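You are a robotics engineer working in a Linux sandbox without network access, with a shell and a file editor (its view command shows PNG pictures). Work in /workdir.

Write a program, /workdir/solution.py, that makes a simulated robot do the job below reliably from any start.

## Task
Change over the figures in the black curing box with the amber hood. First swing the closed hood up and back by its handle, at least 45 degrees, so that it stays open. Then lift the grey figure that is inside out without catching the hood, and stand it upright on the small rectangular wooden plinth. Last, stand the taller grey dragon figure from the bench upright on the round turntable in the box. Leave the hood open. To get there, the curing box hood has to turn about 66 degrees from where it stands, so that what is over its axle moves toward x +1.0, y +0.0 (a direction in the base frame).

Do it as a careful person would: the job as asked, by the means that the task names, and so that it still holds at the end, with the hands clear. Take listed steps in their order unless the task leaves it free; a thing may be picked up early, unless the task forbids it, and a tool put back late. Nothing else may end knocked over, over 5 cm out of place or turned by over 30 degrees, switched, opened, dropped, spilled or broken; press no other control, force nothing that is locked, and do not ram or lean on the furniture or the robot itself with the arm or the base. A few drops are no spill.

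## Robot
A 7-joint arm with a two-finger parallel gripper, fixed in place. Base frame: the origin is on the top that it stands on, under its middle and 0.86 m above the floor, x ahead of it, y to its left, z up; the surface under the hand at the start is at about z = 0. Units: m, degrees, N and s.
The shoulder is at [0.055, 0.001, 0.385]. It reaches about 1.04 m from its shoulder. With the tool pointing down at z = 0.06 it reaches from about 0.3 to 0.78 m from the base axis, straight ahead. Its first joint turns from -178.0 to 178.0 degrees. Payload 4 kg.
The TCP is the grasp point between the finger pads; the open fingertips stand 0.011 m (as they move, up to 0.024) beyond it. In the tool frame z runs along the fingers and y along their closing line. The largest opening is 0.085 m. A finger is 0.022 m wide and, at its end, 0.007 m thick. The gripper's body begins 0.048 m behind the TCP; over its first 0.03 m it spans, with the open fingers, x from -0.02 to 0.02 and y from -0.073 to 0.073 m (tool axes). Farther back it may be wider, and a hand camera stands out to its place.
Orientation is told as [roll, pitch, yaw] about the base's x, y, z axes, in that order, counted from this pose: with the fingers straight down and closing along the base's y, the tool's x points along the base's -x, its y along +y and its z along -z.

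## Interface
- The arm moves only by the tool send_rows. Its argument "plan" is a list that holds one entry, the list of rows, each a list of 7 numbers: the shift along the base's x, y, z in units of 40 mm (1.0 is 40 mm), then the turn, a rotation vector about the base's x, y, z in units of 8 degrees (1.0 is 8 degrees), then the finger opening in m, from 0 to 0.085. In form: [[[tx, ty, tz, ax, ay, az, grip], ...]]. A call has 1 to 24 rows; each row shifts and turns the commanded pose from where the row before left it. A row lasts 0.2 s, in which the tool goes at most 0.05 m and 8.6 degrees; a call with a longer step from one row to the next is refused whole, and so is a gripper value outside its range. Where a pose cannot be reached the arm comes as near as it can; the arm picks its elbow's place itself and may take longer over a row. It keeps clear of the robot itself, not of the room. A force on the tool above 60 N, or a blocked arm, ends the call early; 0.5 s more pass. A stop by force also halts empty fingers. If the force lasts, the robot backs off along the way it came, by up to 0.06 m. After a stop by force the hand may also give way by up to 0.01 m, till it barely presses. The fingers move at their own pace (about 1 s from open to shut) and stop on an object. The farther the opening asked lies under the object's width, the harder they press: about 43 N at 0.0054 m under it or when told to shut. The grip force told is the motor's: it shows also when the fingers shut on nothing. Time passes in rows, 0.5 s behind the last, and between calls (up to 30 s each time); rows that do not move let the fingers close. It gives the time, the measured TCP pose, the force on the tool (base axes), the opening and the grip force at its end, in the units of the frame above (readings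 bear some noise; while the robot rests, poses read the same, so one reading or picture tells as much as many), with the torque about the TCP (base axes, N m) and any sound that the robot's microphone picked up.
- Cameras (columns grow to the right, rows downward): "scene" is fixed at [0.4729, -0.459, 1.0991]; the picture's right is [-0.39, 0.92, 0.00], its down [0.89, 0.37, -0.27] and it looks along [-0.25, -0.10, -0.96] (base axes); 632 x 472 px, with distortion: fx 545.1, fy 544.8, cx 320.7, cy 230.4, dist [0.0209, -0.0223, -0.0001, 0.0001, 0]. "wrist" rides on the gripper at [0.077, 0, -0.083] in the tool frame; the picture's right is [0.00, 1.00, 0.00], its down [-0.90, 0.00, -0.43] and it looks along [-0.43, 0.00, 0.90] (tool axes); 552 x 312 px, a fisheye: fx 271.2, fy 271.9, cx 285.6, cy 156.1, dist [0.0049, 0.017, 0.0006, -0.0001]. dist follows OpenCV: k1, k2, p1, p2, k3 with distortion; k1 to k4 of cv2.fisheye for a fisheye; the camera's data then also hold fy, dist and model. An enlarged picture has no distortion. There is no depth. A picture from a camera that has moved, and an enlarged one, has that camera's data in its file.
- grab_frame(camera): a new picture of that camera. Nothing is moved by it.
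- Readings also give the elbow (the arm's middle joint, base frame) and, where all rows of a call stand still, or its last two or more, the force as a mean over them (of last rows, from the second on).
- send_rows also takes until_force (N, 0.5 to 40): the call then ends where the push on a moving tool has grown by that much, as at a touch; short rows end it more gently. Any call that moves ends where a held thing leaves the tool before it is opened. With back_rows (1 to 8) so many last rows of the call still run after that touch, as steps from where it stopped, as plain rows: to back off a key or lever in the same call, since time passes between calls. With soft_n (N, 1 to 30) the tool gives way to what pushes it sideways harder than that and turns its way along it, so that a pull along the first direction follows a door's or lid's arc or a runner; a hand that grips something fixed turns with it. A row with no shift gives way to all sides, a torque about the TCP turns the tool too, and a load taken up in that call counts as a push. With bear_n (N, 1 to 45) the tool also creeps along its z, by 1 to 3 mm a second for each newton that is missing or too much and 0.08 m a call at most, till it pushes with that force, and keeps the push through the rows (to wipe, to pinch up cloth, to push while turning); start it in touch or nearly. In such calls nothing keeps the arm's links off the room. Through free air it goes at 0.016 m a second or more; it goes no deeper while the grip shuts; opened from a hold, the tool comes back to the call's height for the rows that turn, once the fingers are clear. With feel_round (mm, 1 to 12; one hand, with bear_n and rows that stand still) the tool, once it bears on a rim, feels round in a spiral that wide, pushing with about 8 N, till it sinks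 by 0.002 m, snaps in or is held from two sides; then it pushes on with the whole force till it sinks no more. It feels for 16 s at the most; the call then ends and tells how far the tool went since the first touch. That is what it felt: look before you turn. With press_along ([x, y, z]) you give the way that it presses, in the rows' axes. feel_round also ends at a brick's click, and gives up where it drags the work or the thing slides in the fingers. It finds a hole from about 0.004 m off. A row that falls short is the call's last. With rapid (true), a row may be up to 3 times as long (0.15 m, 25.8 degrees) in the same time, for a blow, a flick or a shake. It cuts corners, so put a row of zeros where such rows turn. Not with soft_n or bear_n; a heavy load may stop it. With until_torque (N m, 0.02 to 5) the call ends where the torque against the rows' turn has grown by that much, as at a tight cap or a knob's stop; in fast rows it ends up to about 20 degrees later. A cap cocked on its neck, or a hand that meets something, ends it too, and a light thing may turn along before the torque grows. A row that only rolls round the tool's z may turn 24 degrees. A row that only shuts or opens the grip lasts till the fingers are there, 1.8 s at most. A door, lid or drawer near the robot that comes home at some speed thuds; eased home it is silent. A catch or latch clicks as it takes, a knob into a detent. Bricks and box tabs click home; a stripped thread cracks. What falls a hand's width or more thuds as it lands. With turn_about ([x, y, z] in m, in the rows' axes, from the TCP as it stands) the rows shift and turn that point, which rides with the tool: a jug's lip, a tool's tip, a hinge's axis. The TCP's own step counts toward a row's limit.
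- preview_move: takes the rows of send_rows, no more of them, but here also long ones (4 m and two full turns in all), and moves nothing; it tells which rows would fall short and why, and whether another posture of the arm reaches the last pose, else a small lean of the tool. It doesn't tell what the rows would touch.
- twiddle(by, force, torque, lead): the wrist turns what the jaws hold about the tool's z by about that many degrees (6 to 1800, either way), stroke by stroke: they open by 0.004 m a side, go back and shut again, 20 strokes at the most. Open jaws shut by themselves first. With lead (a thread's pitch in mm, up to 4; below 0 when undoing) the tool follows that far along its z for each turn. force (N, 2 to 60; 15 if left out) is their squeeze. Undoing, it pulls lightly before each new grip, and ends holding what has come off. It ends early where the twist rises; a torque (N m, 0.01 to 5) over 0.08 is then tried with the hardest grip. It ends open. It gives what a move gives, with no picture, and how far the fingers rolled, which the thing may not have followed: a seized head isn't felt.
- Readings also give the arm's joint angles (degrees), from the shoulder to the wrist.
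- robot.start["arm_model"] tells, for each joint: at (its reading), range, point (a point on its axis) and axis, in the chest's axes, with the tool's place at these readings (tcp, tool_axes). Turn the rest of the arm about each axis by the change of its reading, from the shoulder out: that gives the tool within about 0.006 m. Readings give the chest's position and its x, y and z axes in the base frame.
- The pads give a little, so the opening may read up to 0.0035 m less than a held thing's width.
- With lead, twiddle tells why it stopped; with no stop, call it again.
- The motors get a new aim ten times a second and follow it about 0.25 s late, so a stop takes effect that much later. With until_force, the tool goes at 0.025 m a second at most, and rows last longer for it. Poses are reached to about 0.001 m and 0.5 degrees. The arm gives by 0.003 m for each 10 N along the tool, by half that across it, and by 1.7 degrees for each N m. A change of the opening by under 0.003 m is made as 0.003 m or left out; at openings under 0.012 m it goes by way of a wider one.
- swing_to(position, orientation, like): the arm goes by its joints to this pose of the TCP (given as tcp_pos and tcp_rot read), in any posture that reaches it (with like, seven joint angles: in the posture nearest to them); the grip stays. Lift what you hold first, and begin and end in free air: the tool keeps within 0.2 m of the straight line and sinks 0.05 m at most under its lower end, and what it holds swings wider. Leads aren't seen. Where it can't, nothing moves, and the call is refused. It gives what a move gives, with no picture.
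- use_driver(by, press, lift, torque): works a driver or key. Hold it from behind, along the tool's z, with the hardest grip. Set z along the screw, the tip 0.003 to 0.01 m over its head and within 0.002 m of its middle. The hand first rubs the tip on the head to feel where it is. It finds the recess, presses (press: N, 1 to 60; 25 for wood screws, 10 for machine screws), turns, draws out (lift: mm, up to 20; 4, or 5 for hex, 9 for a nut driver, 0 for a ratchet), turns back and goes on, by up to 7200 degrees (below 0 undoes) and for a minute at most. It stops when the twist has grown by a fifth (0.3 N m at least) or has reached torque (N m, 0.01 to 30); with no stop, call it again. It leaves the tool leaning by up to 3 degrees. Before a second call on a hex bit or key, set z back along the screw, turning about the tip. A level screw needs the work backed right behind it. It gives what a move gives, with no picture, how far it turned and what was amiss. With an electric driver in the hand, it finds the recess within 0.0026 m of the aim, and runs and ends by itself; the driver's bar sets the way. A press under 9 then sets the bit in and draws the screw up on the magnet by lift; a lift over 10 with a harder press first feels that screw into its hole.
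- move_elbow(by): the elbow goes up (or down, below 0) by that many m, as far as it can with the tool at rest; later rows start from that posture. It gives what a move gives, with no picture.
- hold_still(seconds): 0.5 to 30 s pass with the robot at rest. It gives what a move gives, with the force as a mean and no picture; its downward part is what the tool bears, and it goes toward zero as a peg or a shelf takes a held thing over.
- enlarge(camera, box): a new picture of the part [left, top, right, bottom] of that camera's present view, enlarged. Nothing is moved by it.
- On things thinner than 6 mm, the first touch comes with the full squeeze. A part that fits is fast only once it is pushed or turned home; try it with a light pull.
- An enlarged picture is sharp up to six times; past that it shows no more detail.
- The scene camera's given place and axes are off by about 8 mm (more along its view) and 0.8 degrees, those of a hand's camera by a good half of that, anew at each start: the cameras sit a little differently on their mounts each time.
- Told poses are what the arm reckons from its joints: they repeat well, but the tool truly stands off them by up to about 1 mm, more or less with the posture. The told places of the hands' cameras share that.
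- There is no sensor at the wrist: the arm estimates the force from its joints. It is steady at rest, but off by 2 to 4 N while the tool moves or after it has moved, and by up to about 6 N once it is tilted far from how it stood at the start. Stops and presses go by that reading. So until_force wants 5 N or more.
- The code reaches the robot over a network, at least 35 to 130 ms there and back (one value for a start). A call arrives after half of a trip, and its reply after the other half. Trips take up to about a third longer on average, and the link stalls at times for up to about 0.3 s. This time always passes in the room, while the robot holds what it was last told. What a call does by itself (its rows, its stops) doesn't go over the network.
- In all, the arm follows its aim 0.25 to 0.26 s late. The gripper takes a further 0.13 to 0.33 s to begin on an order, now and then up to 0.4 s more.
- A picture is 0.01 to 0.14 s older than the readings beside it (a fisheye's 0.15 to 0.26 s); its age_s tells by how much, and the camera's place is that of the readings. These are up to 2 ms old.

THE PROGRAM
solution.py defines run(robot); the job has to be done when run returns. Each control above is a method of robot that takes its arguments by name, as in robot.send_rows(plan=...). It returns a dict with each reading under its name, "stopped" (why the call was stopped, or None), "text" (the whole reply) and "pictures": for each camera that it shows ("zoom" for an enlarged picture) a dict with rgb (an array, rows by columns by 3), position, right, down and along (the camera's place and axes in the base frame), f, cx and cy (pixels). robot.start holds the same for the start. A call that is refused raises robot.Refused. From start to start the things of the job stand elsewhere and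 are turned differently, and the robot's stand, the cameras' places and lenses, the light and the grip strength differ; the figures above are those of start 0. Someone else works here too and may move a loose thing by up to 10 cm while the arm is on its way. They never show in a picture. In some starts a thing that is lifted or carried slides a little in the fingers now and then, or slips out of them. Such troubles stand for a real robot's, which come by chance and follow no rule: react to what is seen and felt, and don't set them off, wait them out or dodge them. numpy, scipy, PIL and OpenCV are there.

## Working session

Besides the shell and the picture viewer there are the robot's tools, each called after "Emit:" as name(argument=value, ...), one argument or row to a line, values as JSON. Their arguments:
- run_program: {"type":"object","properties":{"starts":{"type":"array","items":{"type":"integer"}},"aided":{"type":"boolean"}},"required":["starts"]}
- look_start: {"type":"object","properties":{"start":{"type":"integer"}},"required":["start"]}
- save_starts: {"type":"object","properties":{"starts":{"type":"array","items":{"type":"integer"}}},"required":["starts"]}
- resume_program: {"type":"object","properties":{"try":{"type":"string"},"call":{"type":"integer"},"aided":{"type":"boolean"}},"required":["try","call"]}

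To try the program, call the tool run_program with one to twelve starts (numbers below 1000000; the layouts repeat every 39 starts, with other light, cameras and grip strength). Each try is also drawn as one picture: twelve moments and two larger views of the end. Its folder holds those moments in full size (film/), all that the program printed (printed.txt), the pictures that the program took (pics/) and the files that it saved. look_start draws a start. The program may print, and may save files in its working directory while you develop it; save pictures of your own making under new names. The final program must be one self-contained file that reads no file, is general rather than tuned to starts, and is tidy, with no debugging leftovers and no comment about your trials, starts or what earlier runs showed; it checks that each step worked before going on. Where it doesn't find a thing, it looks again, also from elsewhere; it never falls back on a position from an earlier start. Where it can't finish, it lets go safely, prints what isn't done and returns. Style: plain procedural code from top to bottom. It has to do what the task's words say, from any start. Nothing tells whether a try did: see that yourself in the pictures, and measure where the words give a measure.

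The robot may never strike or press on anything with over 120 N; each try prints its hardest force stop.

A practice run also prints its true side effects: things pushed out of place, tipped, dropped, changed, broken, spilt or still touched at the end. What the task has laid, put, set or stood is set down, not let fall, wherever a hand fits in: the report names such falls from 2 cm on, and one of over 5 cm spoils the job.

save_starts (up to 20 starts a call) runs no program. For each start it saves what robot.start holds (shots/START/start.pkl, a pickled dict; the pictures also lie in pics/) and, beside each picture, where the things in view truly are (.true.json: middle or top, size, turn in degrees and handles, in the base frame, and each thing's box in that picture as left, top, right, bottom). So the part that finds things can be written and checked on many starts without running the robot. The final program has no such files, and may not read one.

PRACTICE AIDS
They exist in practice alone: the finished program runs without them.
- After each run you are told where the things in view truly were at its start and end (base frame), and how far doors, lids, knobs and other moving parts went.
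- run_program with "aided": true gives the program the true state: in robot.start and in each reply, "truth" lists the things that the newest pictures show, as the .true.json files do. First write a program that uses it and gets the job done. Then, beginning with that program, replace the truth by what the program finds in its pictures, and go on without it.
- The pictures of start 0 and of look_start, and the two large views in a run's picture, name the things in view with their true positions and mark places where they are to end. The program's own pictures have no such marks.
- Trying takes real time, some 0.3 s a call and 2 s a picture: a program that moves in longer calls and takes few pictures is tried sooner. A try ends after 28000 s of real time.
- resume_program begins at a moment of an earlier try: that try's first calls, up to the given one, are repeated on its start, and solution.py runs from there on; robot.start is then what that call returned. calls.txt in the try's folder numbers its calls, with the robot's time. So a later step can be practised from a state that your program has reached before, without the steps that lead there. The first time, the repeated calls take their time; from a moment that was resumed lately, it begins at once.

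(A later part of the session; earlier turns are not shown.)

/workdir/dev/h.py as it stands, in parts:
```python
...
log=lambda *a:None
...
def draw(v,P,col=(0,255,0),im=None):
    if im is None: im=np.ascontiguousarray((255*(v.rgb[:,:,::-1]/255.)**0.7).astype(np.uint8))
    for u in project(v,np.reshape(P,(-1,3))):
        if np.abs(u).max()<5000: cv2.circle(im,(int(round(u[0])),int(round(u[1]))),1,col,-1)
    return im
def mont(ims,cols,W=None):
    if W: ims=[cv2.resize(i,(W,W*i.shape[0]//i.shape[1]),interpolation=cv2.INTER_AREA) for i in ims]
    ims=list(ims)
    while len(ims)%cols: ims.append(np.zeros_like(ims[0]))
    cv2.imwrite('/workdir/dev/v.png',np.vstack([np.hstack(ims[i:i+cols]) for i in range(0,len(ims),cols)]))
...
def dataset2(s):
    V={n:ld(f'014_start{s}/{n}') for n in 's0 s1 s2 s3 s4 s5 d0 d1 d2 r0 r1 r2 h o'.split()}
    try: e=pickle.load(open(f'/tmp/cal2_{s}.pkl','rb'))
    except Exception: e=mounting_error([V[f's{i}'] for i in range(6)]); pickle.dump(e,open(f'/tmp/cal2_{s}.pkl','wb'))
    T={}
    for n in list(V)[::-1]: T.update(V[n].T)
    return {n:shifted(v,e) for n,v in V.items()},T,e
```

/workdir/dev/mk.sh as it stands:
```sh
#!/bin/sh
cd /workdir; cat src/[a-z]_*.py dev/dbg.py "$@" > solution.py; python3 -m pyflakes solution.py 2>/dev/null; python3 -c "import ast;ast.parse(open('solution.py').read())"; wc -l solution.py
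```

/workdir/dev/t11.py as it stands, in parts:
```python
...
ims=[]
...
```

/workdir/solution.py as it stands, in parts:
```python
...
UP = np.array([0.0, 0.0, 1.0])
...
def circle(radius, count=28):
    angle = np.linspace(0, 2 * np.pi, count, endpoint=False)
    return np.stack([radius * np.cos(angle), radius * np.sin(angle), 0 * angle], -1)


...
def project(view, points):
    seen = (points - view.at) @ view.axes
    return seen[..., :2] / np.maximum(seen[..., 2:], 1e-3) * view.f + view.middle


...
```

View /workdir/dev/v.png

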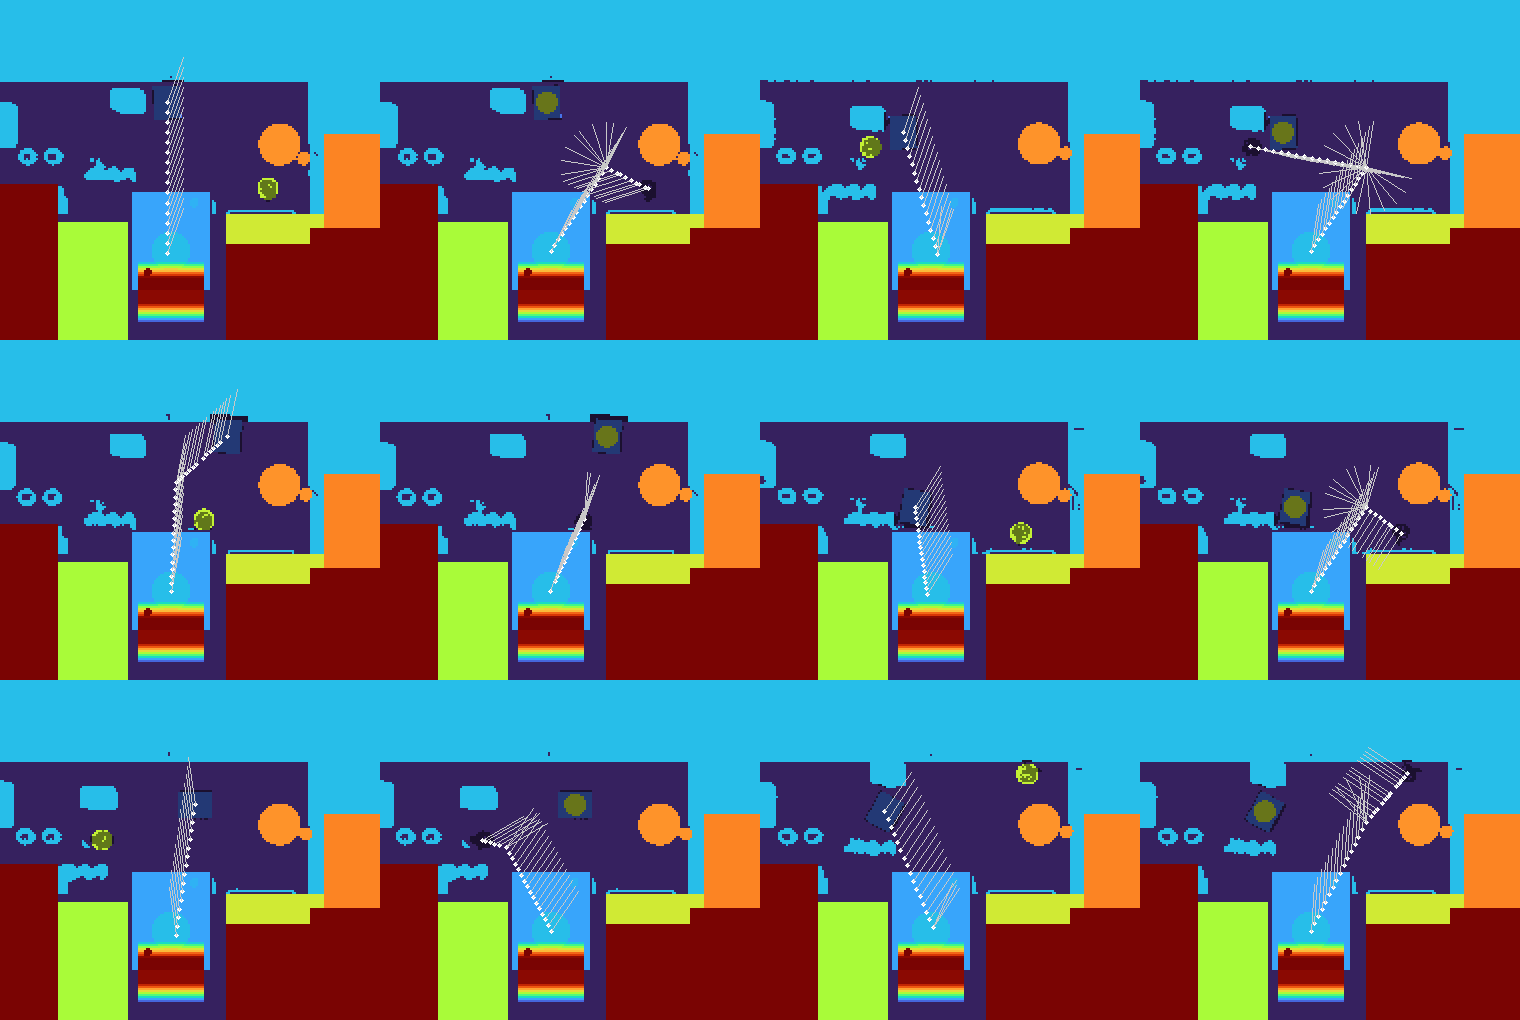

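```bash
cd /workdir
wc -l src/*; cd dev; cat > t12.py <<'E'
from h import *
V,T,e=dataset2(9); y0=T['curing box hood']['pivot'][1]; ims=[]; c=np.array([0.146,y0+0.325,0])
for n in ('s0','s1','s2','s3'):
    v=V[n]; v.rgb=cv2.resize(v.rgb,None,fx=3,fy=3,interpolation=cv2.INTER_CUBIC); v.f*=3; v.middle=v.middle*3+1
    im=draw(v,np.r_[circle(0.06,40)+c+0.145*UP,circle(0.05,40)+c]); 
    im=draw(v,[c+[0,-r,z] for r in (0.06,0.07,0.08,0.09,0.1,0.11) for z in (0.04,0.08,0.125)],(0,0,255),im)
    u=project(v,c+[0,-0.04,0.09]).astype(int); im=cv2.copyMakeBorder(im,300,300,300,300,0); ims.append(im[u[1]:u[1]+600,u[0]:u[0]+600])
mont(ims,4,400)
E
python3 t12.py
```

```text
  118 src/a_head.py
  136 src/b_see.py
  106 src/c_move.py
  205 src/d_find.py
  153 src/e_plan.py
  302 src/f_job.py
 1020 totalTraceback (most recent call last):
  File "/workdir/dev/t12.py", line 8, in <module>
    mont(ims,4,400)
    ~~~~^^^^^^^^^^^
  File "/workdir/dev/h.py", line 26, in mont
    if W: ims=[cv2.resize(i,(W,W*i.shape[0]//i.shape[1]),interpolation=cv2.INTER_AREA) for i in ims]
                               ~~~~~~~~~~~~^^~~~~~~~~~~
ZeroDivisionError: integer division or modulo by zero
```

View /workdir/dev/v.png

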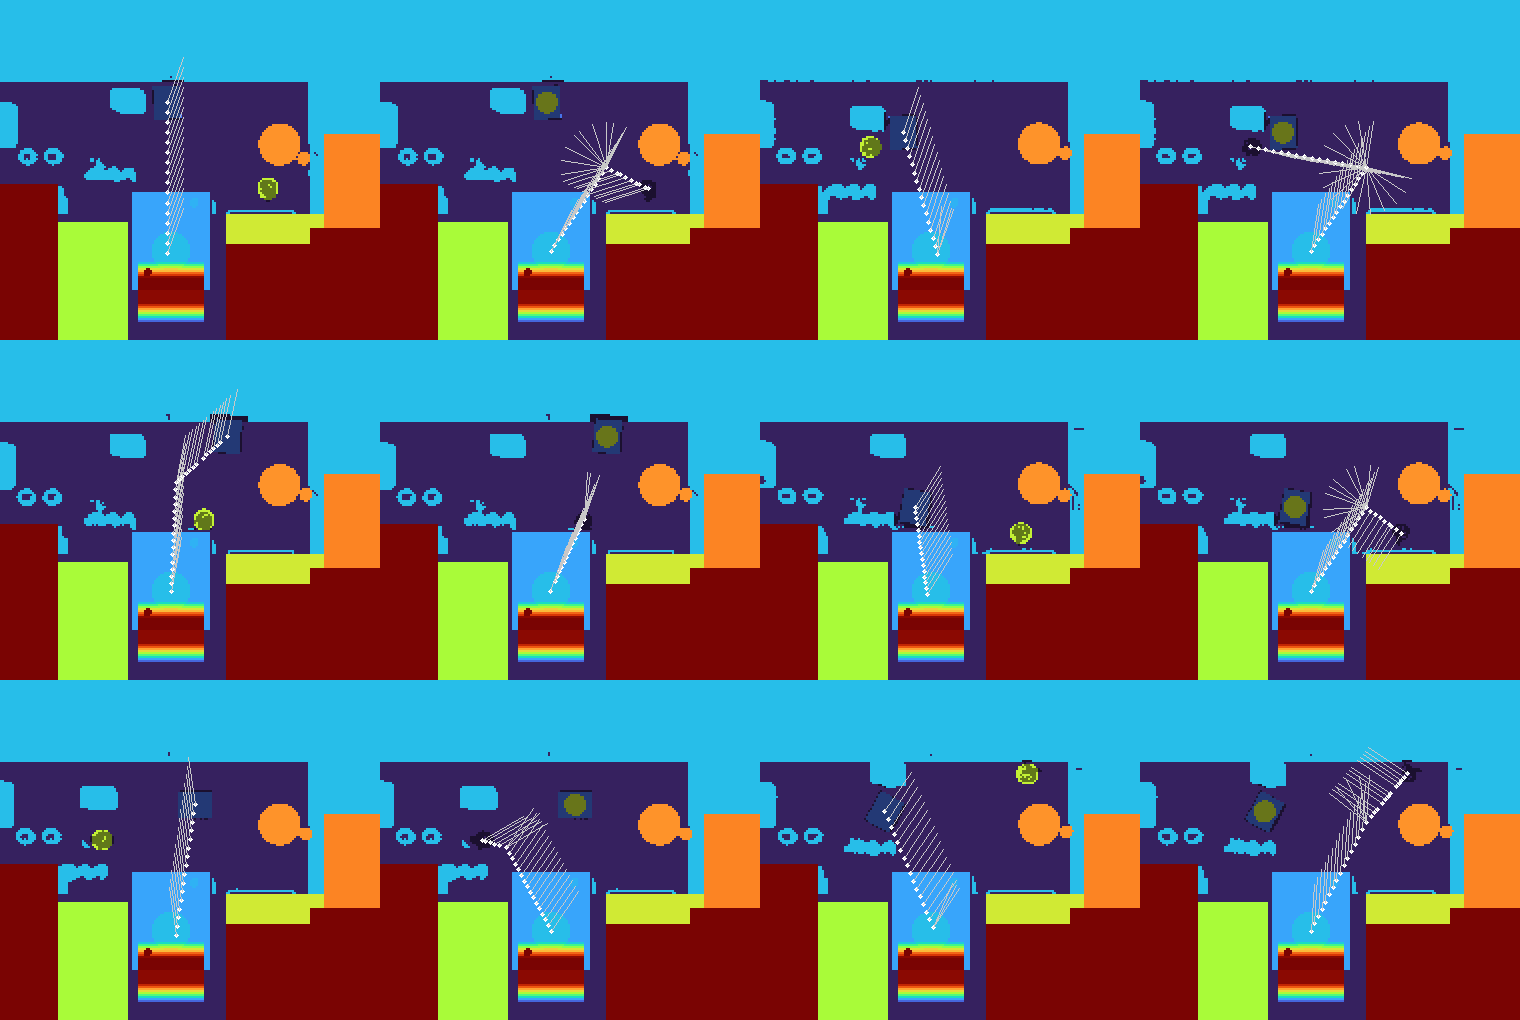

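```bash
cd /workdir; ls; ls dev src runs | head -100; cat src/a_head.py src/b_see.py src/c_move.py
```

```text
dev
pics
runs
shots
solution.py
src
start0
dev:
acc.pkl
cal.pkl
dbg.py
ds.py
e1.py
e10.py
e2.py
e3.py
e4.py
e5.py
e6.py
e7.py
e8.py
e9.py
h.py
kin.py
lib.py
m0.png
m12.png
m18.png
m24.png
m30.png
m36.png
m6.png
mk.sh
mont.py
show.py
summ.py
t1.py
t10.py
t11.py
t12.py
t2.py
t3.py
t4.py
t5.py
t6.py
t7.py
t8.py
t9.py
v.png

runs:
002_start1
004_start0
005_start2
006_start2
007_start2
008_start2
009_start2
010_start33
011_start0
011_start1
011_start12
011_start14
011_start15
011_start26
011_start3
011_start33
011_start35
011_start36
011_start5
011_start9
012_start3
013_start3
014_start0
014_start15
014_start33
014_start35
014_start5
014_start9

src:
a_head.py
b_see.py
c_move.py
d_find.py
e_plan.py
f_job.py
"""Change over the figures in the curing box: open the hood, robot figure out, dragon in."""
import itertools
from types import SimpleNamespace

import cv2
import numpy as np
from scipy.ndimage import distance_transform_edt, map_coordinates, maximum_filter
from scipy.optimize import least_squares
from scipy.spatial.transform import Rotation

UP = np.array([0.0, 0.0, 1.0])

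# The curing box, in its own frame: origin on the bench under the turntable, x toward the hinge.
BOX_SIZE = np.array([0.29, 0.23, 0.04])
BOX_MIDDLE = np.array([-0.03, 0.0, 0.0])
TABLE_RADIUS, TABLE_TOP = 0.058, 0.048
BUTTON = np.array([-0.145, 0.07, 0.046])
DISPLAY = np.array([-0.145, -0.025, 0.041])
HINGE = np.array([0.092, 0.0, 0.044])
HANDLE = np.array([-0.078, 0.0, 0.197])
HOOD_SIZE = np.array([0.182, 0.19, 0.128])
LAMP_POST = np.array([0.065, -0.07, 0.155])
HOOD_SWING, HOOD_OPEN = 73, 63

# Space left to the machines beside the box, in its frame: x from, y from, y to, height.
MACHINES = [(-0.11, 0.165, 0.7, 0.114), (-0.02, 0.165, 0.7, 0.2), (-0.085, -0.7, -0.13, 0.1),
            (-0.2, -0.7, -0.34, 0.32), (-0.35, 0.46, 0.7, 0.15), (-0.07, 0.42, 0.7, 0.32)]

# Poses of the hand, in the box's frame, that show the bench and the box.
BENCH_LOOKS = [(-0.265, 0.24, 0.4, 0, 0, -40), (-0.385, 0.24, 0.38, 0, 0, 0), (-0.385, 0, 0.36, -20, 0, 0),
               (-0.245, -0.02, 0.32, -20, 15, 0)]
BOX_LOOKS = [(-0.285, 0.06, 0.32, 0, 0, 80), (-0.195, 0.05, 0.3, 0, -25, 0)]
HOOD_LOOK = (-0.15, 0.1, 0.31, 0, -25, -15)
REST = (-0.3, 0.15, 0.33, 0, 0, 0)

# The loose things.
PLINTH_SIZE = np.array([0.1, 0.08, 0.025])
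BASE_RADIUS, BASE_HEIGHT = 0.0255, 0.012
JUG_FOOT, JUG_RADIUS, JUG_HEIGHT, JUG_HANDLE = 0.05, 0.06, 0.145, 0.083
CLUTTER_HEIGHT = 0.048

# The figures. Their marks are prominent points, in mm from the middle of the foot.
ROBOT = dict(
    name="robot figure", height=0.08, grip_height=0.045, tilt=38, grip_turns=[(0, 0), (180, 0), (90, 1), (-90, 1)],
    marks=[(0, 0, 72), (8, 0, 78), (-8, 0, 78), (15, 0, 62), (-15, 0, 62), (25, 0, 62), (-25, 0, 62),
           (0, -10, 55), (12, 12, 66), (-12, 12, 66), (24, 16, 68), (-24, 16, 68), (0, 19, 26),
           (10, -14, 33), (-10, -14, 33), (0, -23, 13)])
DRAGON = dict(
    name="dragon", height=0.106, grip_height=0.078, tilt=32, grip_turns=[(6, 0), (156, 1), (70, 2), (-120, 2)],
    marks=[(4, -7, 102), (-4, -9, 91), (-9, -4, 83), (-10, 3, 79), (-13, 10, 84), (-16, 18, 92),
           (-26, 20, 80), (-2, 9, 85), (7, 13, 90), (16, 17, 92), (28, 19, 80), (16, -3, 48),
           (24, 0, 12), (-24, 0, 12), (17, -17, 12), (-17, -17, 12)])

LYING_TILT = 96

# Balls that cover one half of the open hand: x, y, z and radius in mm, in the tool's frame.
HALF_HAND = np.array([
    (0, 47, 3, 9), (0, 51, -20, 14), (0, 55, -45, 19), (0, 50, -70, 22), (0, 18, -70, 23), (-33, 5, -88, 22),
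    (97, 8, -101, 25), (72, 5, -100, 23), (63, 24, -150, 27), (0, 2, -110, 45), (0, 2, -160, 46),
    (0, 2, -220, 48), (0, 2, -300, 58)]) / 1000
HAND = np.concatenate([HALF_HAND, HALF_HAND * [1, -1, 1, 1]])
OPEN, WRIST_BACK, TRAVEL_HEIGHT, STAND_OFF = 0.085, 0.31, 0.3, 0.07
CARRY_GAP = 0.014
CELL = np.array([0.006, 0.006, 0.004])
CORNER = np.array([-0.75, -0.51, 0.0])

hand = SimpleNamespace()
room = SimpleNamespace()


# ---------------------------------------------------------------- geometry

def unit(v):
    return v / (np.linalg.norm(v, axis=-1, keepdims=True) + 1e-12)


def turned(roll=0.0, pitch=0.0, yaw=0.0):
    """Rotation matrices from angles in degrees, which may be arrays."""
    angles = np.stack(np.broadcast_arrays(roll, pitch, yaw), -1)
    matrices = Rotation.from_euler("xyz", angles.reshape(-1, 3), degrees=True).as_matrix()
    return matrices.reshape(angles.shape + (3,))


def placed(points, at, axes):
    """Points of a body, in the base frame, for one pose of the body or for many."""
    return np.asarray(at)[..., None, :] + np.asarray(points) @ np.swapaxes(axes, -1, -2)


def local(points, thing):
    return (points - thing.at) @ thing.axes


def body(at, axes):
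    return SimpleNamespace(at=np.asarray(at, float), axes=axes)


def flat_body(pose):
    """A thing on the bench, from [x, y, yaw]."""
    return body(on_level(pose, 0.0), turned(yaw=pose[..., 2]))


def on_level(xy, z):
    return np.concatenate([xy[..., :2], np.broadcast_to(z, xy.shape[:-1])[..., None]], -1)


def grid(*ranges):
    return np.stack(np.meshgrid(*ranges, indexing="ij"), -1).reshape(-1, len(ranges))


def circle(radius, count=28):
    angle = np.linspace(0, 2 * np.pi, count, endpoint=False)
    return np.stack([radius * np.cos(angle), radius * np.sin(angle), 0 * angle], -1)


def rectangle(size, count=9):
    corners = np.array([[1, 1, 0], [-1, 1, 0], [-1, -1, 0], [1, -1, 0], [1, 1, 0]]) * size / 2
    return np.concatenate([np.linspace(a, b, count) for a, b in zip(corners, corners[1:])])


# ---------------------------------------------------------------- pictures

def make_view(picture):
    """A pinhole picture with its camera's pose and the channels that are matched."""
    log = np.log(picture["rgb"].astype(np.float32) + 12)
    red, green, blue = log.transpose(2, 0, 1)
    return SimpleNamespace(
        rgb=picture["rgb"], at=np.array(picture["position"], float), f=picture["f"],
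        axes=np.column_stack([picture["right"], picture["down"], picture["along"]]),
        middle=np.array([picture["cx"], picture["cy"]]), blurred={},
        hidden=np.zeros(red.shape, bool),
        channels={"dark": -log.mean(2), "warm": red - blue,
                  "purple": np.minimum(red, blue) - green + 0.3 * np.minimum(blue - red, 0.5),
                  "cyan": np.minimum(green, blue) - red})


def project(view, points):
    seen = (points - view.at) @ view.axes
    return seen[..., :2] / np.maximum(seen[..., 2:], 1e-3) * view.f + view.middle


def rays(view, pixels):
    flat = (pixels - view.middle) / view.f
    return unit(on_level(flat, 1.0) @ view.axes.T)


def all_pixels(view):
    rows, columns = view.rgb.shape[:2]
    return np.stack(np.meshgrid(np.arange(columns), np.arange(rows)), -1)


def mask_fingers(view, tcp, tool, opening):
    along = rays(view, all_pixels(view)) @ tool
    eye = (view.at - tcp) @ tool
    tip = 0.027 - 0.014 * (opening / 0.085) ** 2
    for x in np.linspace(-0.012, 0.013, 11):
        reach = (x - eye[0]) / np.minimum(along[..., 0], -1e-6)
        outward = np.abs(eye[1] + reach * along[..., 1]) - opening / 2
        back = tip - eye[2] - reach * along[..., 2]
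        view.hidden |= (back > 0) & (outward > -0.004) & (outward < 0.012 + 0.4 * back) | (back > tip + 0.04)


def sample(view, channel, pixels, blur=1.0):
    """A channel's values at these pixels; nan outside the picture and behind the fingers."""
    blur = max(0.7, round(2 * blur) / 2)
    if (channel, blur) not in view.blurred:
        smooth = cv2.GaussianBlur(view.channels[channel], (0, 0), blur)
        view.blurred[channel, blur] = np.where(view.hidden, np.nan, smooth)
    return map_coordinates(view.blurred[channel, blur], [pixels[..., 1], pixels[..., 0]],
                           order=1, cval=np.nan)


def pixel_size(view, points):
    return float(np.median(np.linalg.norm(points - view.at, axis=-1))) / view.f


def edge_steps(view, channel, loops, scale):
    """Along closed loops of points: the channel's step from outside to inside, and weights."""
    pixels = project(view, loops)
    side = np.roll(pixels, -1, -2) - pixels
    middle = pixels + side / 2
    out = unit(side[..., ::-1] * [1, -1])
    out *= np.sign(((middle - middle.mean(-2, keepdims=True)) * out).sum(-1, keepdims=True))
    reach = max(1.2, scale / pixel_size(view, loops[..., 0, :]))
    inside, outside = (sample(view, channel, middle + way * reach * out, reach / 2) for way in (-1, 1))
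    length = np.linalg.norm(side, axis=-1)
    return inside - outside, length / length.sum(-1, keepdims=True)


def outline_match(views, channel, outline, height, at, axes, scale, contrast):
    """How well a prism's outline shows, from -1 to 1, for each pose of the middle of its foot."""
    foot = placed(outline, at, axes)
    axis = axes[..., None, :, 2]
    normal = placed(np.cross(np.roll(outline, -1, 0) - np.roll(outline, 1, 0), UP), 0 * at, axes)
    total, seen = 0.0, 0.0
    for view in views:
        to_eye = view.at - foot
        far = (normal * to_eye).sum(-1) * ((to_eye - axis * height / 2) * axis).sum(-1) < 0
        step, weight = edge_steps(view, channel, foot + far[..., None] * height * axis, scale)
        total = total + np.nansum(weight * np.tanh(step / contrast), -1)
        seen = seen + (weight * np.isfinite(step)).sum(-1)
    return total / np.maximum(seen, 0.5 + 0.25 * len(views))


def best_fit(score, poses, steps, scale, keep=6):
    """Rate these poses coarsely, then refine the best few. Gives the best pose and its score."""
    steps = np.array(steps, float)
    rated = np.concatenate([score(part, scale) for part in np.array_split(poses, len(poses) // 8000 + 1)])
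    leads = []
    for _ in range(keep):
        leads.append(poses[np.argmax(rated)])
        rated[(np.abs(poses - leads[-1]) <= 2.5 * steps).all(1)] = -np.inf
    leads = np.array(leads)
    moves = grid(*[(0, -1, 1)] * len(steps))
    for shrink in (0.6, 0.5, 0.4, 0.3, 0.25, 0.2, 0.15, 0.1, 0.07):
        trials = leads[:, None] + moves * steps * shrink
        rated = score(trials.reshape(-1, len(steps)), max(0.0012, scale * shrink)).reshape(keep, -1)
        leads = trials[np.arange(keep), rated.argmax(1)]
    return leads[rated.max(1).argmax()], rated.max()


def shifted(view, error):
    axes = view.axes @ Rotation.from_rotvec(error[3:]).as_matrix()
    return SimpleNamespace(**{**vars(view), "at": view.at + view.axes @ error[:3], "axes": axes})


def mounting_error(views):
    """The wrist camera's shift and turn on its mount that make these views agree."""
    sift = cv2.SIFT_create(contrastThreshold=0.015, enable_precise_upscale=True)
    found = [sift.detectAndCompute(cv2.cvtColor(view.rgb, cv2.COLOR_RGB2GRAY), np.uint8(~view.hidden))
             for view in views]
    pairs = []
    for (a, (spots_a, marks_a)), (b, (spots_b, marks_b)) in itertools.combinations(zip(views, found), 2):
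        if min(len(spots_a), len(spots_b)) > 1:
            same = [first for first, second in cv2.BFMatcher().knnMatch(marks_a, marks_b, k=2)
                    if first.distance < 0.75 * second.distance]
            pairs.append((a, np.reshape([spots_a[m.queryIdx].pt for m in same], (-1, 2)),
                          b, np.reshape([spots_b[m.trainIdx].pt for m in same], (-1, 2))))

    def misses(error):
        result = [np.zeros(0)]
        for a, pixels_a, b, pixels_b in pairs:
            a, b = shifted(a, error), shifted(b, error)
            rays_a, rays_b = rays(a, pixels_a), rays(b, pixels_b)
            plane_a, plane_b = np.cross(b.at - a.at, rays_a), np.cross(b.at - a.at, rays_b)
            result.append(a.f * (plane_a * rays_b).sum(1) / np.sqrt((plane_a ** 2 + plane_b ** 2).sum(1)))
        return np.concatenate(result)

    error, usual = np.zeros(6), np.array([0.004] * 3 + [0.008] * 3)
    for gate, softness in ((12, 3), (3, 1), (1.5, 0.5)):
        good = np.abs(misses(error)) < gate
        error = least_squares(lambda e: np.r_[misses(e)[good], e / usual], error,
                              loss="soft_l1", f_scale=softness, x_scale=usual).x
    return error


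# ---------------------------------------------------------------- moving
# A pose of the hand is [x, y, z, roll, pitch, yaw].

def tool_axes(pose):
    return turned(pose[..., 3], pose[..., 4], pose[..., 5]) * [-1, 1, -1]


def bearing(at):
    """The direction of a point from the shoulder."""
    return np.degrees(np.arctan2(at[..., 1] - hand.shoulder[1], at[..., 0] - hand.shoulder[0]))


def pose_of(at, angles):
    """The pose with its yaw counted so that no move between two poses passes the wrist's stop."""
    at, angles = np.broadcast_arrays(np.asarray(at, float), np.asarray(angles, float))
    yaw = bearing(at) + (angles[..., 2] - bearing(at)) % 360
    return np.concatenate([at, angles[..., :2], yaw[..., None]], -1)


def angles_of(tool):
    flat = Rotation.from_matrix((tool * [-1, 1, -1]).reshape(-1, 3, 3)).as_euler("xyz", degrees=True)
    return flat.reshape(tool.shape[:-1])


def backed(pose, distance):
    """The pose drawn back along the fingers."""
    return np.concatenate([pose[..., :3] - distance * tool_axes(pose)[..., 2], pose[..., 3:]], -1)


def raised(pose, height):
    return pose + height * np.eye(6)[2]


def note(reply):
    hand.pose = pose_of(reply["tcp_pos"], reply["tcp_rot"])
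    hand.width, hand.squeeze = reply["width"], reply["finger_force"]
    return reply


def rows_along(poses):
    """One row from each pose to the next."""
    tools = tool_axes(poses)
    turns = Rotation.from_matrix(tools[1:] @ tools[:-1].transpose(0, 2, 1)).as_rotvec(degrees=True)
    return np.c_[np.diff(poses[:, :3], axis=0) / 0.04, turns / 8, [hand.grip] * len(turns)].tolist()


def send(rows, **options):
    """Run the rows. Gives the reason if the robot stopped on the way, else None."""
    for first in range(0, len(rows), 24):
        reply = note(hand.robot.send_rows(plan=[rows[first:first + 24]], **options))
        if reply["stopped"]:
            return reply["stopped"]
    return None


def move(*poses, step=0.04, **options):
    way = [hand.pose]
    for pose in poses:
        gap = pose - way[-1]
        count = int(max(np.linalg.norm(gap[:3]) / step, np.abs(gap[3:]).sum() / 8) + 0.99)
        way += list(np.linspace(way[-1], pose, count + 1)[1:])
    return send(rows_along(np.array(way)), **options) if len(way) > 1 else None


def set_grip(opening):
    hand.grip = opening
    send([[0, 0, 0, 0, 0, 0, opening]])


def take_view(target=None, radius=0.1):
    """A wrist picture round the target, or a wide one."""
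    send([[0, 0, 0, 0, 0, 0, hand.grip]] * 2)
    tool, lens = tool_axes(hand.pose), hand.lens
    centre, half = np.array([lens.cx, lens.size[1] / 2]), lens.size[1] / 2
    if target is not None:
        seen = ((target - hand.pose[:3]) @ tool - lens.at) @ lens.axes
        centre = [lens.cx, lens.cy] + lens.f * np.arccos(unit(seen)[2]) * unit(seen[:2])
        half = min(half, lens.f * radius / np.linalg.norm(seen))
    corner = np.clip(centre - half, 0, lens.size - 2 * half)
    reply = hand.robot.enlarge(camera="wrist", box=[int(v) for v in (*corner, *(corner + 2 * half))])
    view = shifted(make_view(reply["pictures"]["zoom"]), lens.error)
    mask_fingers(view, hand.pose[:3], tool, hand.width)
    return view


def begin(robot):
    start = robot.start
    hand.robot, hand.grip = robot, OPEN
    hand.shoulder = np.array(start["chest position"]) + [0.055, 0, 0]
    note(start)
    picture, tool = start["pictures"]["wrist"], tool_axes(hand.pose)
    view = make_view(picture)
    hand.lens = SimpleNamespace(
        at=(view.at - hand.pose[:3]) @ tool, axes=tool.T @ view.axes, f=view.f, cx=picture["cx"],
        cy=picture["cy"], size=np.array(view.rgb.shape[1::-1]), error=np.zeros(6))


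def pose_above(target):
    """A pose that has the camera straight over the target, leaning outward if that is far."""
    span = min(np.linalg.norm((target - hand.shoulder)[:2]), 0.8)
    over = on_level(hand.shoulder + turned(yaw=bearing(target))[:, 0] * span, TRAVEL_HEIGHT + 0.01)
    pose = pose_of(over, [-max(0, span - 0.48) * 115, 10, bearing(target) + 90])
    pose[:2] -= (tool_axes(pose) @ hand.lens.at)[:2]
    return pose
```

```bash
cd /workdir; cat src/d_find.py
```

```text
# ---------------------------------------------------------------- finding things

def around(point, reach, step):
    span = np.arange(-reach, reach + step / 2, step)
    return point[0] + span, point[1] + span


def bench_cells(step):
    """Places on the bench before the machines, in the base frame."""
    cells = grid(np.arange(-0.55, -0.11, step), np.arange(-0.36, 0.44, step), [0.0])
    return placed(cells, room.box.at, room.box.axes)


def within(points, thing, size, middle=0.0):
    return (np.abs(local(points, thing) - middle)[..., :2] < size[:2] / 2).all(-1)


def level(points):
    """The height of what a figure would stand on at these places."""
    return np.select([np.linalg.norm((points - room.box.at)[..., :2], axis=-1) < TABLE_RADIUS,
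                      within(points, room.box, BOX_SIZE, BOX_MIDDLE), within(points, room.plinth, PLINTH_SIZE)],
                     [TABLE_TOP, BOX_SIZE[2], PLINTH_SIZE[2]], 0.0)


def hood_at(box, angle):
    """The hood as a body with its origin in the middle of its open side."""
    axes = box.axes @ turned(pitch=angle)
    return body(box.at + box.axes @ HINGE - axes[..., 0] * HOOD_SIZE[0] / 2, axes)


def hood_match(views, hood, scale):
    return outline_match(views, "warm", rectangle(HOOD_SIZE), HOOD_SIZE[2], hood.at, hood.axes, scale, 0.3)


def box_match(views, poses, scale):
    """The amber hood's outline, with the purple button and the cyan display before it."""
    box = flat_body(poses)
    score = 2 * hood_match(views, hood_at(box, 0.0), scale)
    for channel, spots in (("purple", [BUTTON]), ("cyan", DISPLAY + np.outer([-1, 0, 1], [0, 0.02, 0]))):
        spots = placed(spots, box.at, box.axes)
        colour = [sample(view, channel, project(view, spots), 0.005 / pixel_size(view, spots)) for view in views]
        score += np.nan_to_num(np.tanh(np.mean(colour, -1) / 0.3)).max(0) / 2
    return score / 3


def spot_box(view):
    """The box anywhere in one picture, roughly."""
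    cyan = sample(view, "cyan", all_pixels(view), 0.008 * view.f / view.at[2])
    cyan = np.nan_to_num(cyan)
    peaks = np.argwhere((cyan == maximum_filter(cyan, 9)) & (cyan > 0.1))
    peaks = peaks[np.argsort(-cyan[tuple(peaks.T)])[:40]]
    if not len(peaks):
        return None
    toward = rays(view, peaks[:, ::-1])
    displays = view.at + toward * (DISPLAY[2] - view.at[2]) / toward[:, 2:]
    turns = grid(np.arange(-180, 180, 5.0), np.arange(-0.03, 0.031, 0.01))
    offsets = np.einsum("nij,nj->ni", turned(yaw=turns[:, 0]), DISPLAY + np.outer(turns[:, 1], [0, 1, 0]))
    poses = on_level(displays[:, None] - offsets, turns[:, 0]).reshape(-1, 3)
    pose, score = best_fit(lambda p, scale: box_match([view], p, scale), poses, [0.01, 0.01, 5], 0.008)
    return (pose, score) if score > 0.5 else None


def fit_box(views, rough):
    poses = grid(*around(rough, 0.05, 0.01), rough[2] + np.arange(-8, 9, 4))
    return best_fit(lambda p, scale: box_match(views, p, scale), poses, [0.01, 0.01, 4], 0.006)


def fit_hood(views):
    angle, score = best_fit(lambda p, scale: hood_match(views, hood_at(room.box, p[:, 0]), scale),
                            grid(np.arange(0.0, 86.0)), [2], 0.004, keep=3)
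    return angle[0], score


def fit_plinth(views, places):
    def score(poses, scale):
        plinth = flat_body(poses)
        return outline_match(views, "warm", rectangle(PLINTH_SIZE, 6), PLINTH_SIZE[2],
                             plinth.at, plinth.axes, scale, 0.2)

    places = places[~within(places, room.box, BOX_SIZE + 0.06, BOX_MIDDLE)]
    poses = np.concatenate([on_level(places, yaw) for yaw in range(0, 180, 15)])
    pose, score = best_fit(score, poses, [0.012, 0.012, 15], 0.008)
    return flat_body(pose), score


def base_match(views, at, axes, scale):
    return outline_match(views, "dark", circle(BASE_RADIUS), BASE_HEIGHT, at, axes, scale, 0.6)


def faint_lines(views, loops, scale):
    steps = np.concatenate([edge_steps(view, "dark", loop, scale)[0] for view in views for loop in loops], -1)
    faint = np.tanh(np.abs(steps) / 0.05) * np.exp(-(steps / 0.5) ** 2)
    return np.nansum(faint, -1) / np.maximum(np.isfinite(steps).sum(-1), steps.shape[-1] / 3)


def fit_jug(views):
    """The clear jug shows only as faint lines: its rim, its foot and its handle."""
    def score(places, scale):
        return faint_lines(views, [on_level(places, z)[:, None] + circle(radius, 40)
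                                   for radius, z in ((JUG_RADIUS, JUG_HEIGHT), (JUG_FOOT, 0.0))], scale)

    place, rating = best_fit(score, bench_cells(0.007)[:, :2], [0.007, 0.007], 0.003)
    jugs = flat_body(on_level(np.tile(place, (72, 1)), np.arange(0, 360, 5)))
    handle = rectangle(np.array([0.034, 0.016, 0])) + [JUG_HANDLE, 0, JUG_HEIGHT - 0.02]
    best = faint_lines(views, [placed(handle, jugs.at, jugs.axes)], 0.002).argmax()
    return body(jugs.at[best], jugs.axes[best]), rating


def map_cells():
    """The map's cells in the box's frame, and the same in the base frame."""
    xs, ys = CORNER[0] + CELL[0] * np.arange(170), CORNER[1] + CELL[1] * np.arange(190)
    cells = grid(xs, ys, [0.0]).reshape(len(xs), len(ys), 3)
    return cells, placed(cells, room.box.at, room.box.axes)


def find_clutter(views):
    """The map's cells that show as bare bench in none of the views."""
    cells, ground = map_cells()
    bare = np.zeros(cells.shape[:2], bool)
    for view in views:
        plain = True
        for channel, limit in (("dark", 0.5), ("warm", 0.22), ("purple", 0.12)):
            usual = np.nanmedian(sample(view, channel, project(view, bench_cells(0.02))))
            plain = plain & (np.abs(sample(view, channel, project(view, ground + 0.02 * UP)) - usual) < limit)
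        bare |= plain
    return ~bare & (cells[..., 0] < -0.11) & ~within(ground, room.box, BOX_SIZE + 0.02, BOX_MIDDLE)


def surface_distance(views, centre, reach):
    """Stereo: gives a function that tells how far points are from the things standing round there."""
    xs, ys = around(centre, reach, 0.0008)
    ground = grid(xs, ys, [0.0]).reshape(len(xs), len(ys), 3)
    heights = np.arange(0.0, 0.17, 0.002)
    details = [np.where(view.hidden, 0, cv2.GaussianBlur(view.channels["dark"], (0, 0), 0.8)
                        - cv2.GaussianBlur(view.channels["dark"], (0, 0), 3)) for view in views]
    agreement = []
    for z in heights:
        flats = [cv2.remap(detail, project(view, ground + z * UP).astype(np.float32), None, cv2.INTER_LINEAR)
                 for view, detail in zip(views, details)]
        flats = [(flat, np.sqrt(cv2.blur(flat * flat, (5, 5)) + 0.025 ** 2)) for flat in flats]
        agreement.append(np.min([cv2.blur(a * b, (5, 5)) / (size_a * size_b)
                                 for (a, size_a), (b, size_b) in itertools.combinations(flats, 2)], 0))
    cloud = on_level(ground, heights[np.argmax(agreement, 0)])[np.max(agreement, 0) > 0.6]
    cloud = cloud[cloud[:, 2] > level(cloud) + 0.007]
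    corner = ground[0, 0]
    empty = np.ones([int(reach / 0.001) + 2] * 2 + [len(heights)], bool)
    empty[tuple(np.rint((cloud - corner) / 0.002).astype(int).T)] = False
    distance = distance_transform_edt(empty, 0.002)
    return lambda points: map_coordinates(distance, np.moveaxis((points - corner) / 0.002, -1, 0), order=1, cval=1.0)


def figure_body(poses, lying):
    """From [x, y, yaw] if it stands, and from its middle's [x, y, heading, spin] if it lies."""
    ground = on_level(poses, level(on_level(poses, 0.0)))
    if not lying:
        return body(ground, turned(yaw=poses[..., 2]))
    axes = turned(pitch=LYING_TILT, yaw=poses[..., 2]) @ turned(yaw=poses[..., 3])
    return body(ground + BASE_RADIUS * UP - 0.04 * on_level(axes[..., 2], 0.0), axes)


def fit_figure(figure, views, centre, reach):
    """The figure near the centre, standing or else lying, or None."""
    distance = surface_distance(views, centre, reach + 0.04)
    marks = np.array(figure.marks) / 1000

    def shape_match(thing, scale):
        return np.exp(-(distance(placed(marks, thing.at, thing.axes)) / (scale + 0.003)) ** 2).mean(-1)

    for lying, steps in ((False, [0.005, 0.005, 15]), (True, [0.008, 0.008, 15, 30])):
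        def score(poses, scale):
            thing = figure_body(poses, lying)
            return shape_match(thing, scale) + base_match(views, thing.at, thing.axes, scale)

        poses = grid(*around(centre, reach, steps[0]), *[np.arange(0, 360, step) for step in steps[2:]])
        poses = poses[np.argsort(-shape_match(figure_body(poses, lying), steps[0]))[:6000]]
        pose, rating = best_fit(score, poses, steps, steps[0] * 0.7)
        thing = figure_body(pose, lying)
        shape = shape_match(thing, 0.0012)
        log("fit", figure.name, lying, pose.round(3), round(rating, 2), round(shape, 2))
        if shape > (0.35 if lying else 0.5) and rating > 0.65:
            return thing
    return None


def fit_held(view, figure):
    """The held figure as its base shows in this view, or None if that is not clear."""
    grip = figure.at + figure.axes[:, 2] * figure.grip_height

    def moved(changes):
        axes = turned(changes[..., 3], changes[..., 4]) @ figure.axes
        foot = figure.at + changes[..., :3]
        return body(foot, axes), np.linalg.norm(foot + axes[..., 2] * figure.grip_height - grip, axis=-1)

    def score(changes, scale):
        thing, slide = moved(changes)
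        return (base_match([view], thing.at, thing.axes, scale)
                - 0.1 * (slide / 0.02) ** 2 - 0.001 * np.linalg.norm(changes[:, 3:], axis=1))

    leans = np.arange(-36, 37, 12)
    changes = grid(*around([0, 0], 0.048, 0.004), np.arange(-0.012, 0.013, 0.006), leans, leans)
    change, rating = best_fit(score, changes[moved(changes)[1] < 0.018], [0.004, 0.004, 0.006, 12, 12], 0.003, keep=4)
    log("held", (change * [1000, 1000, 1000, 1, 1]).round(), round(rating, 2))
    return moved(change)[0] if rating > 0.45 else None
```

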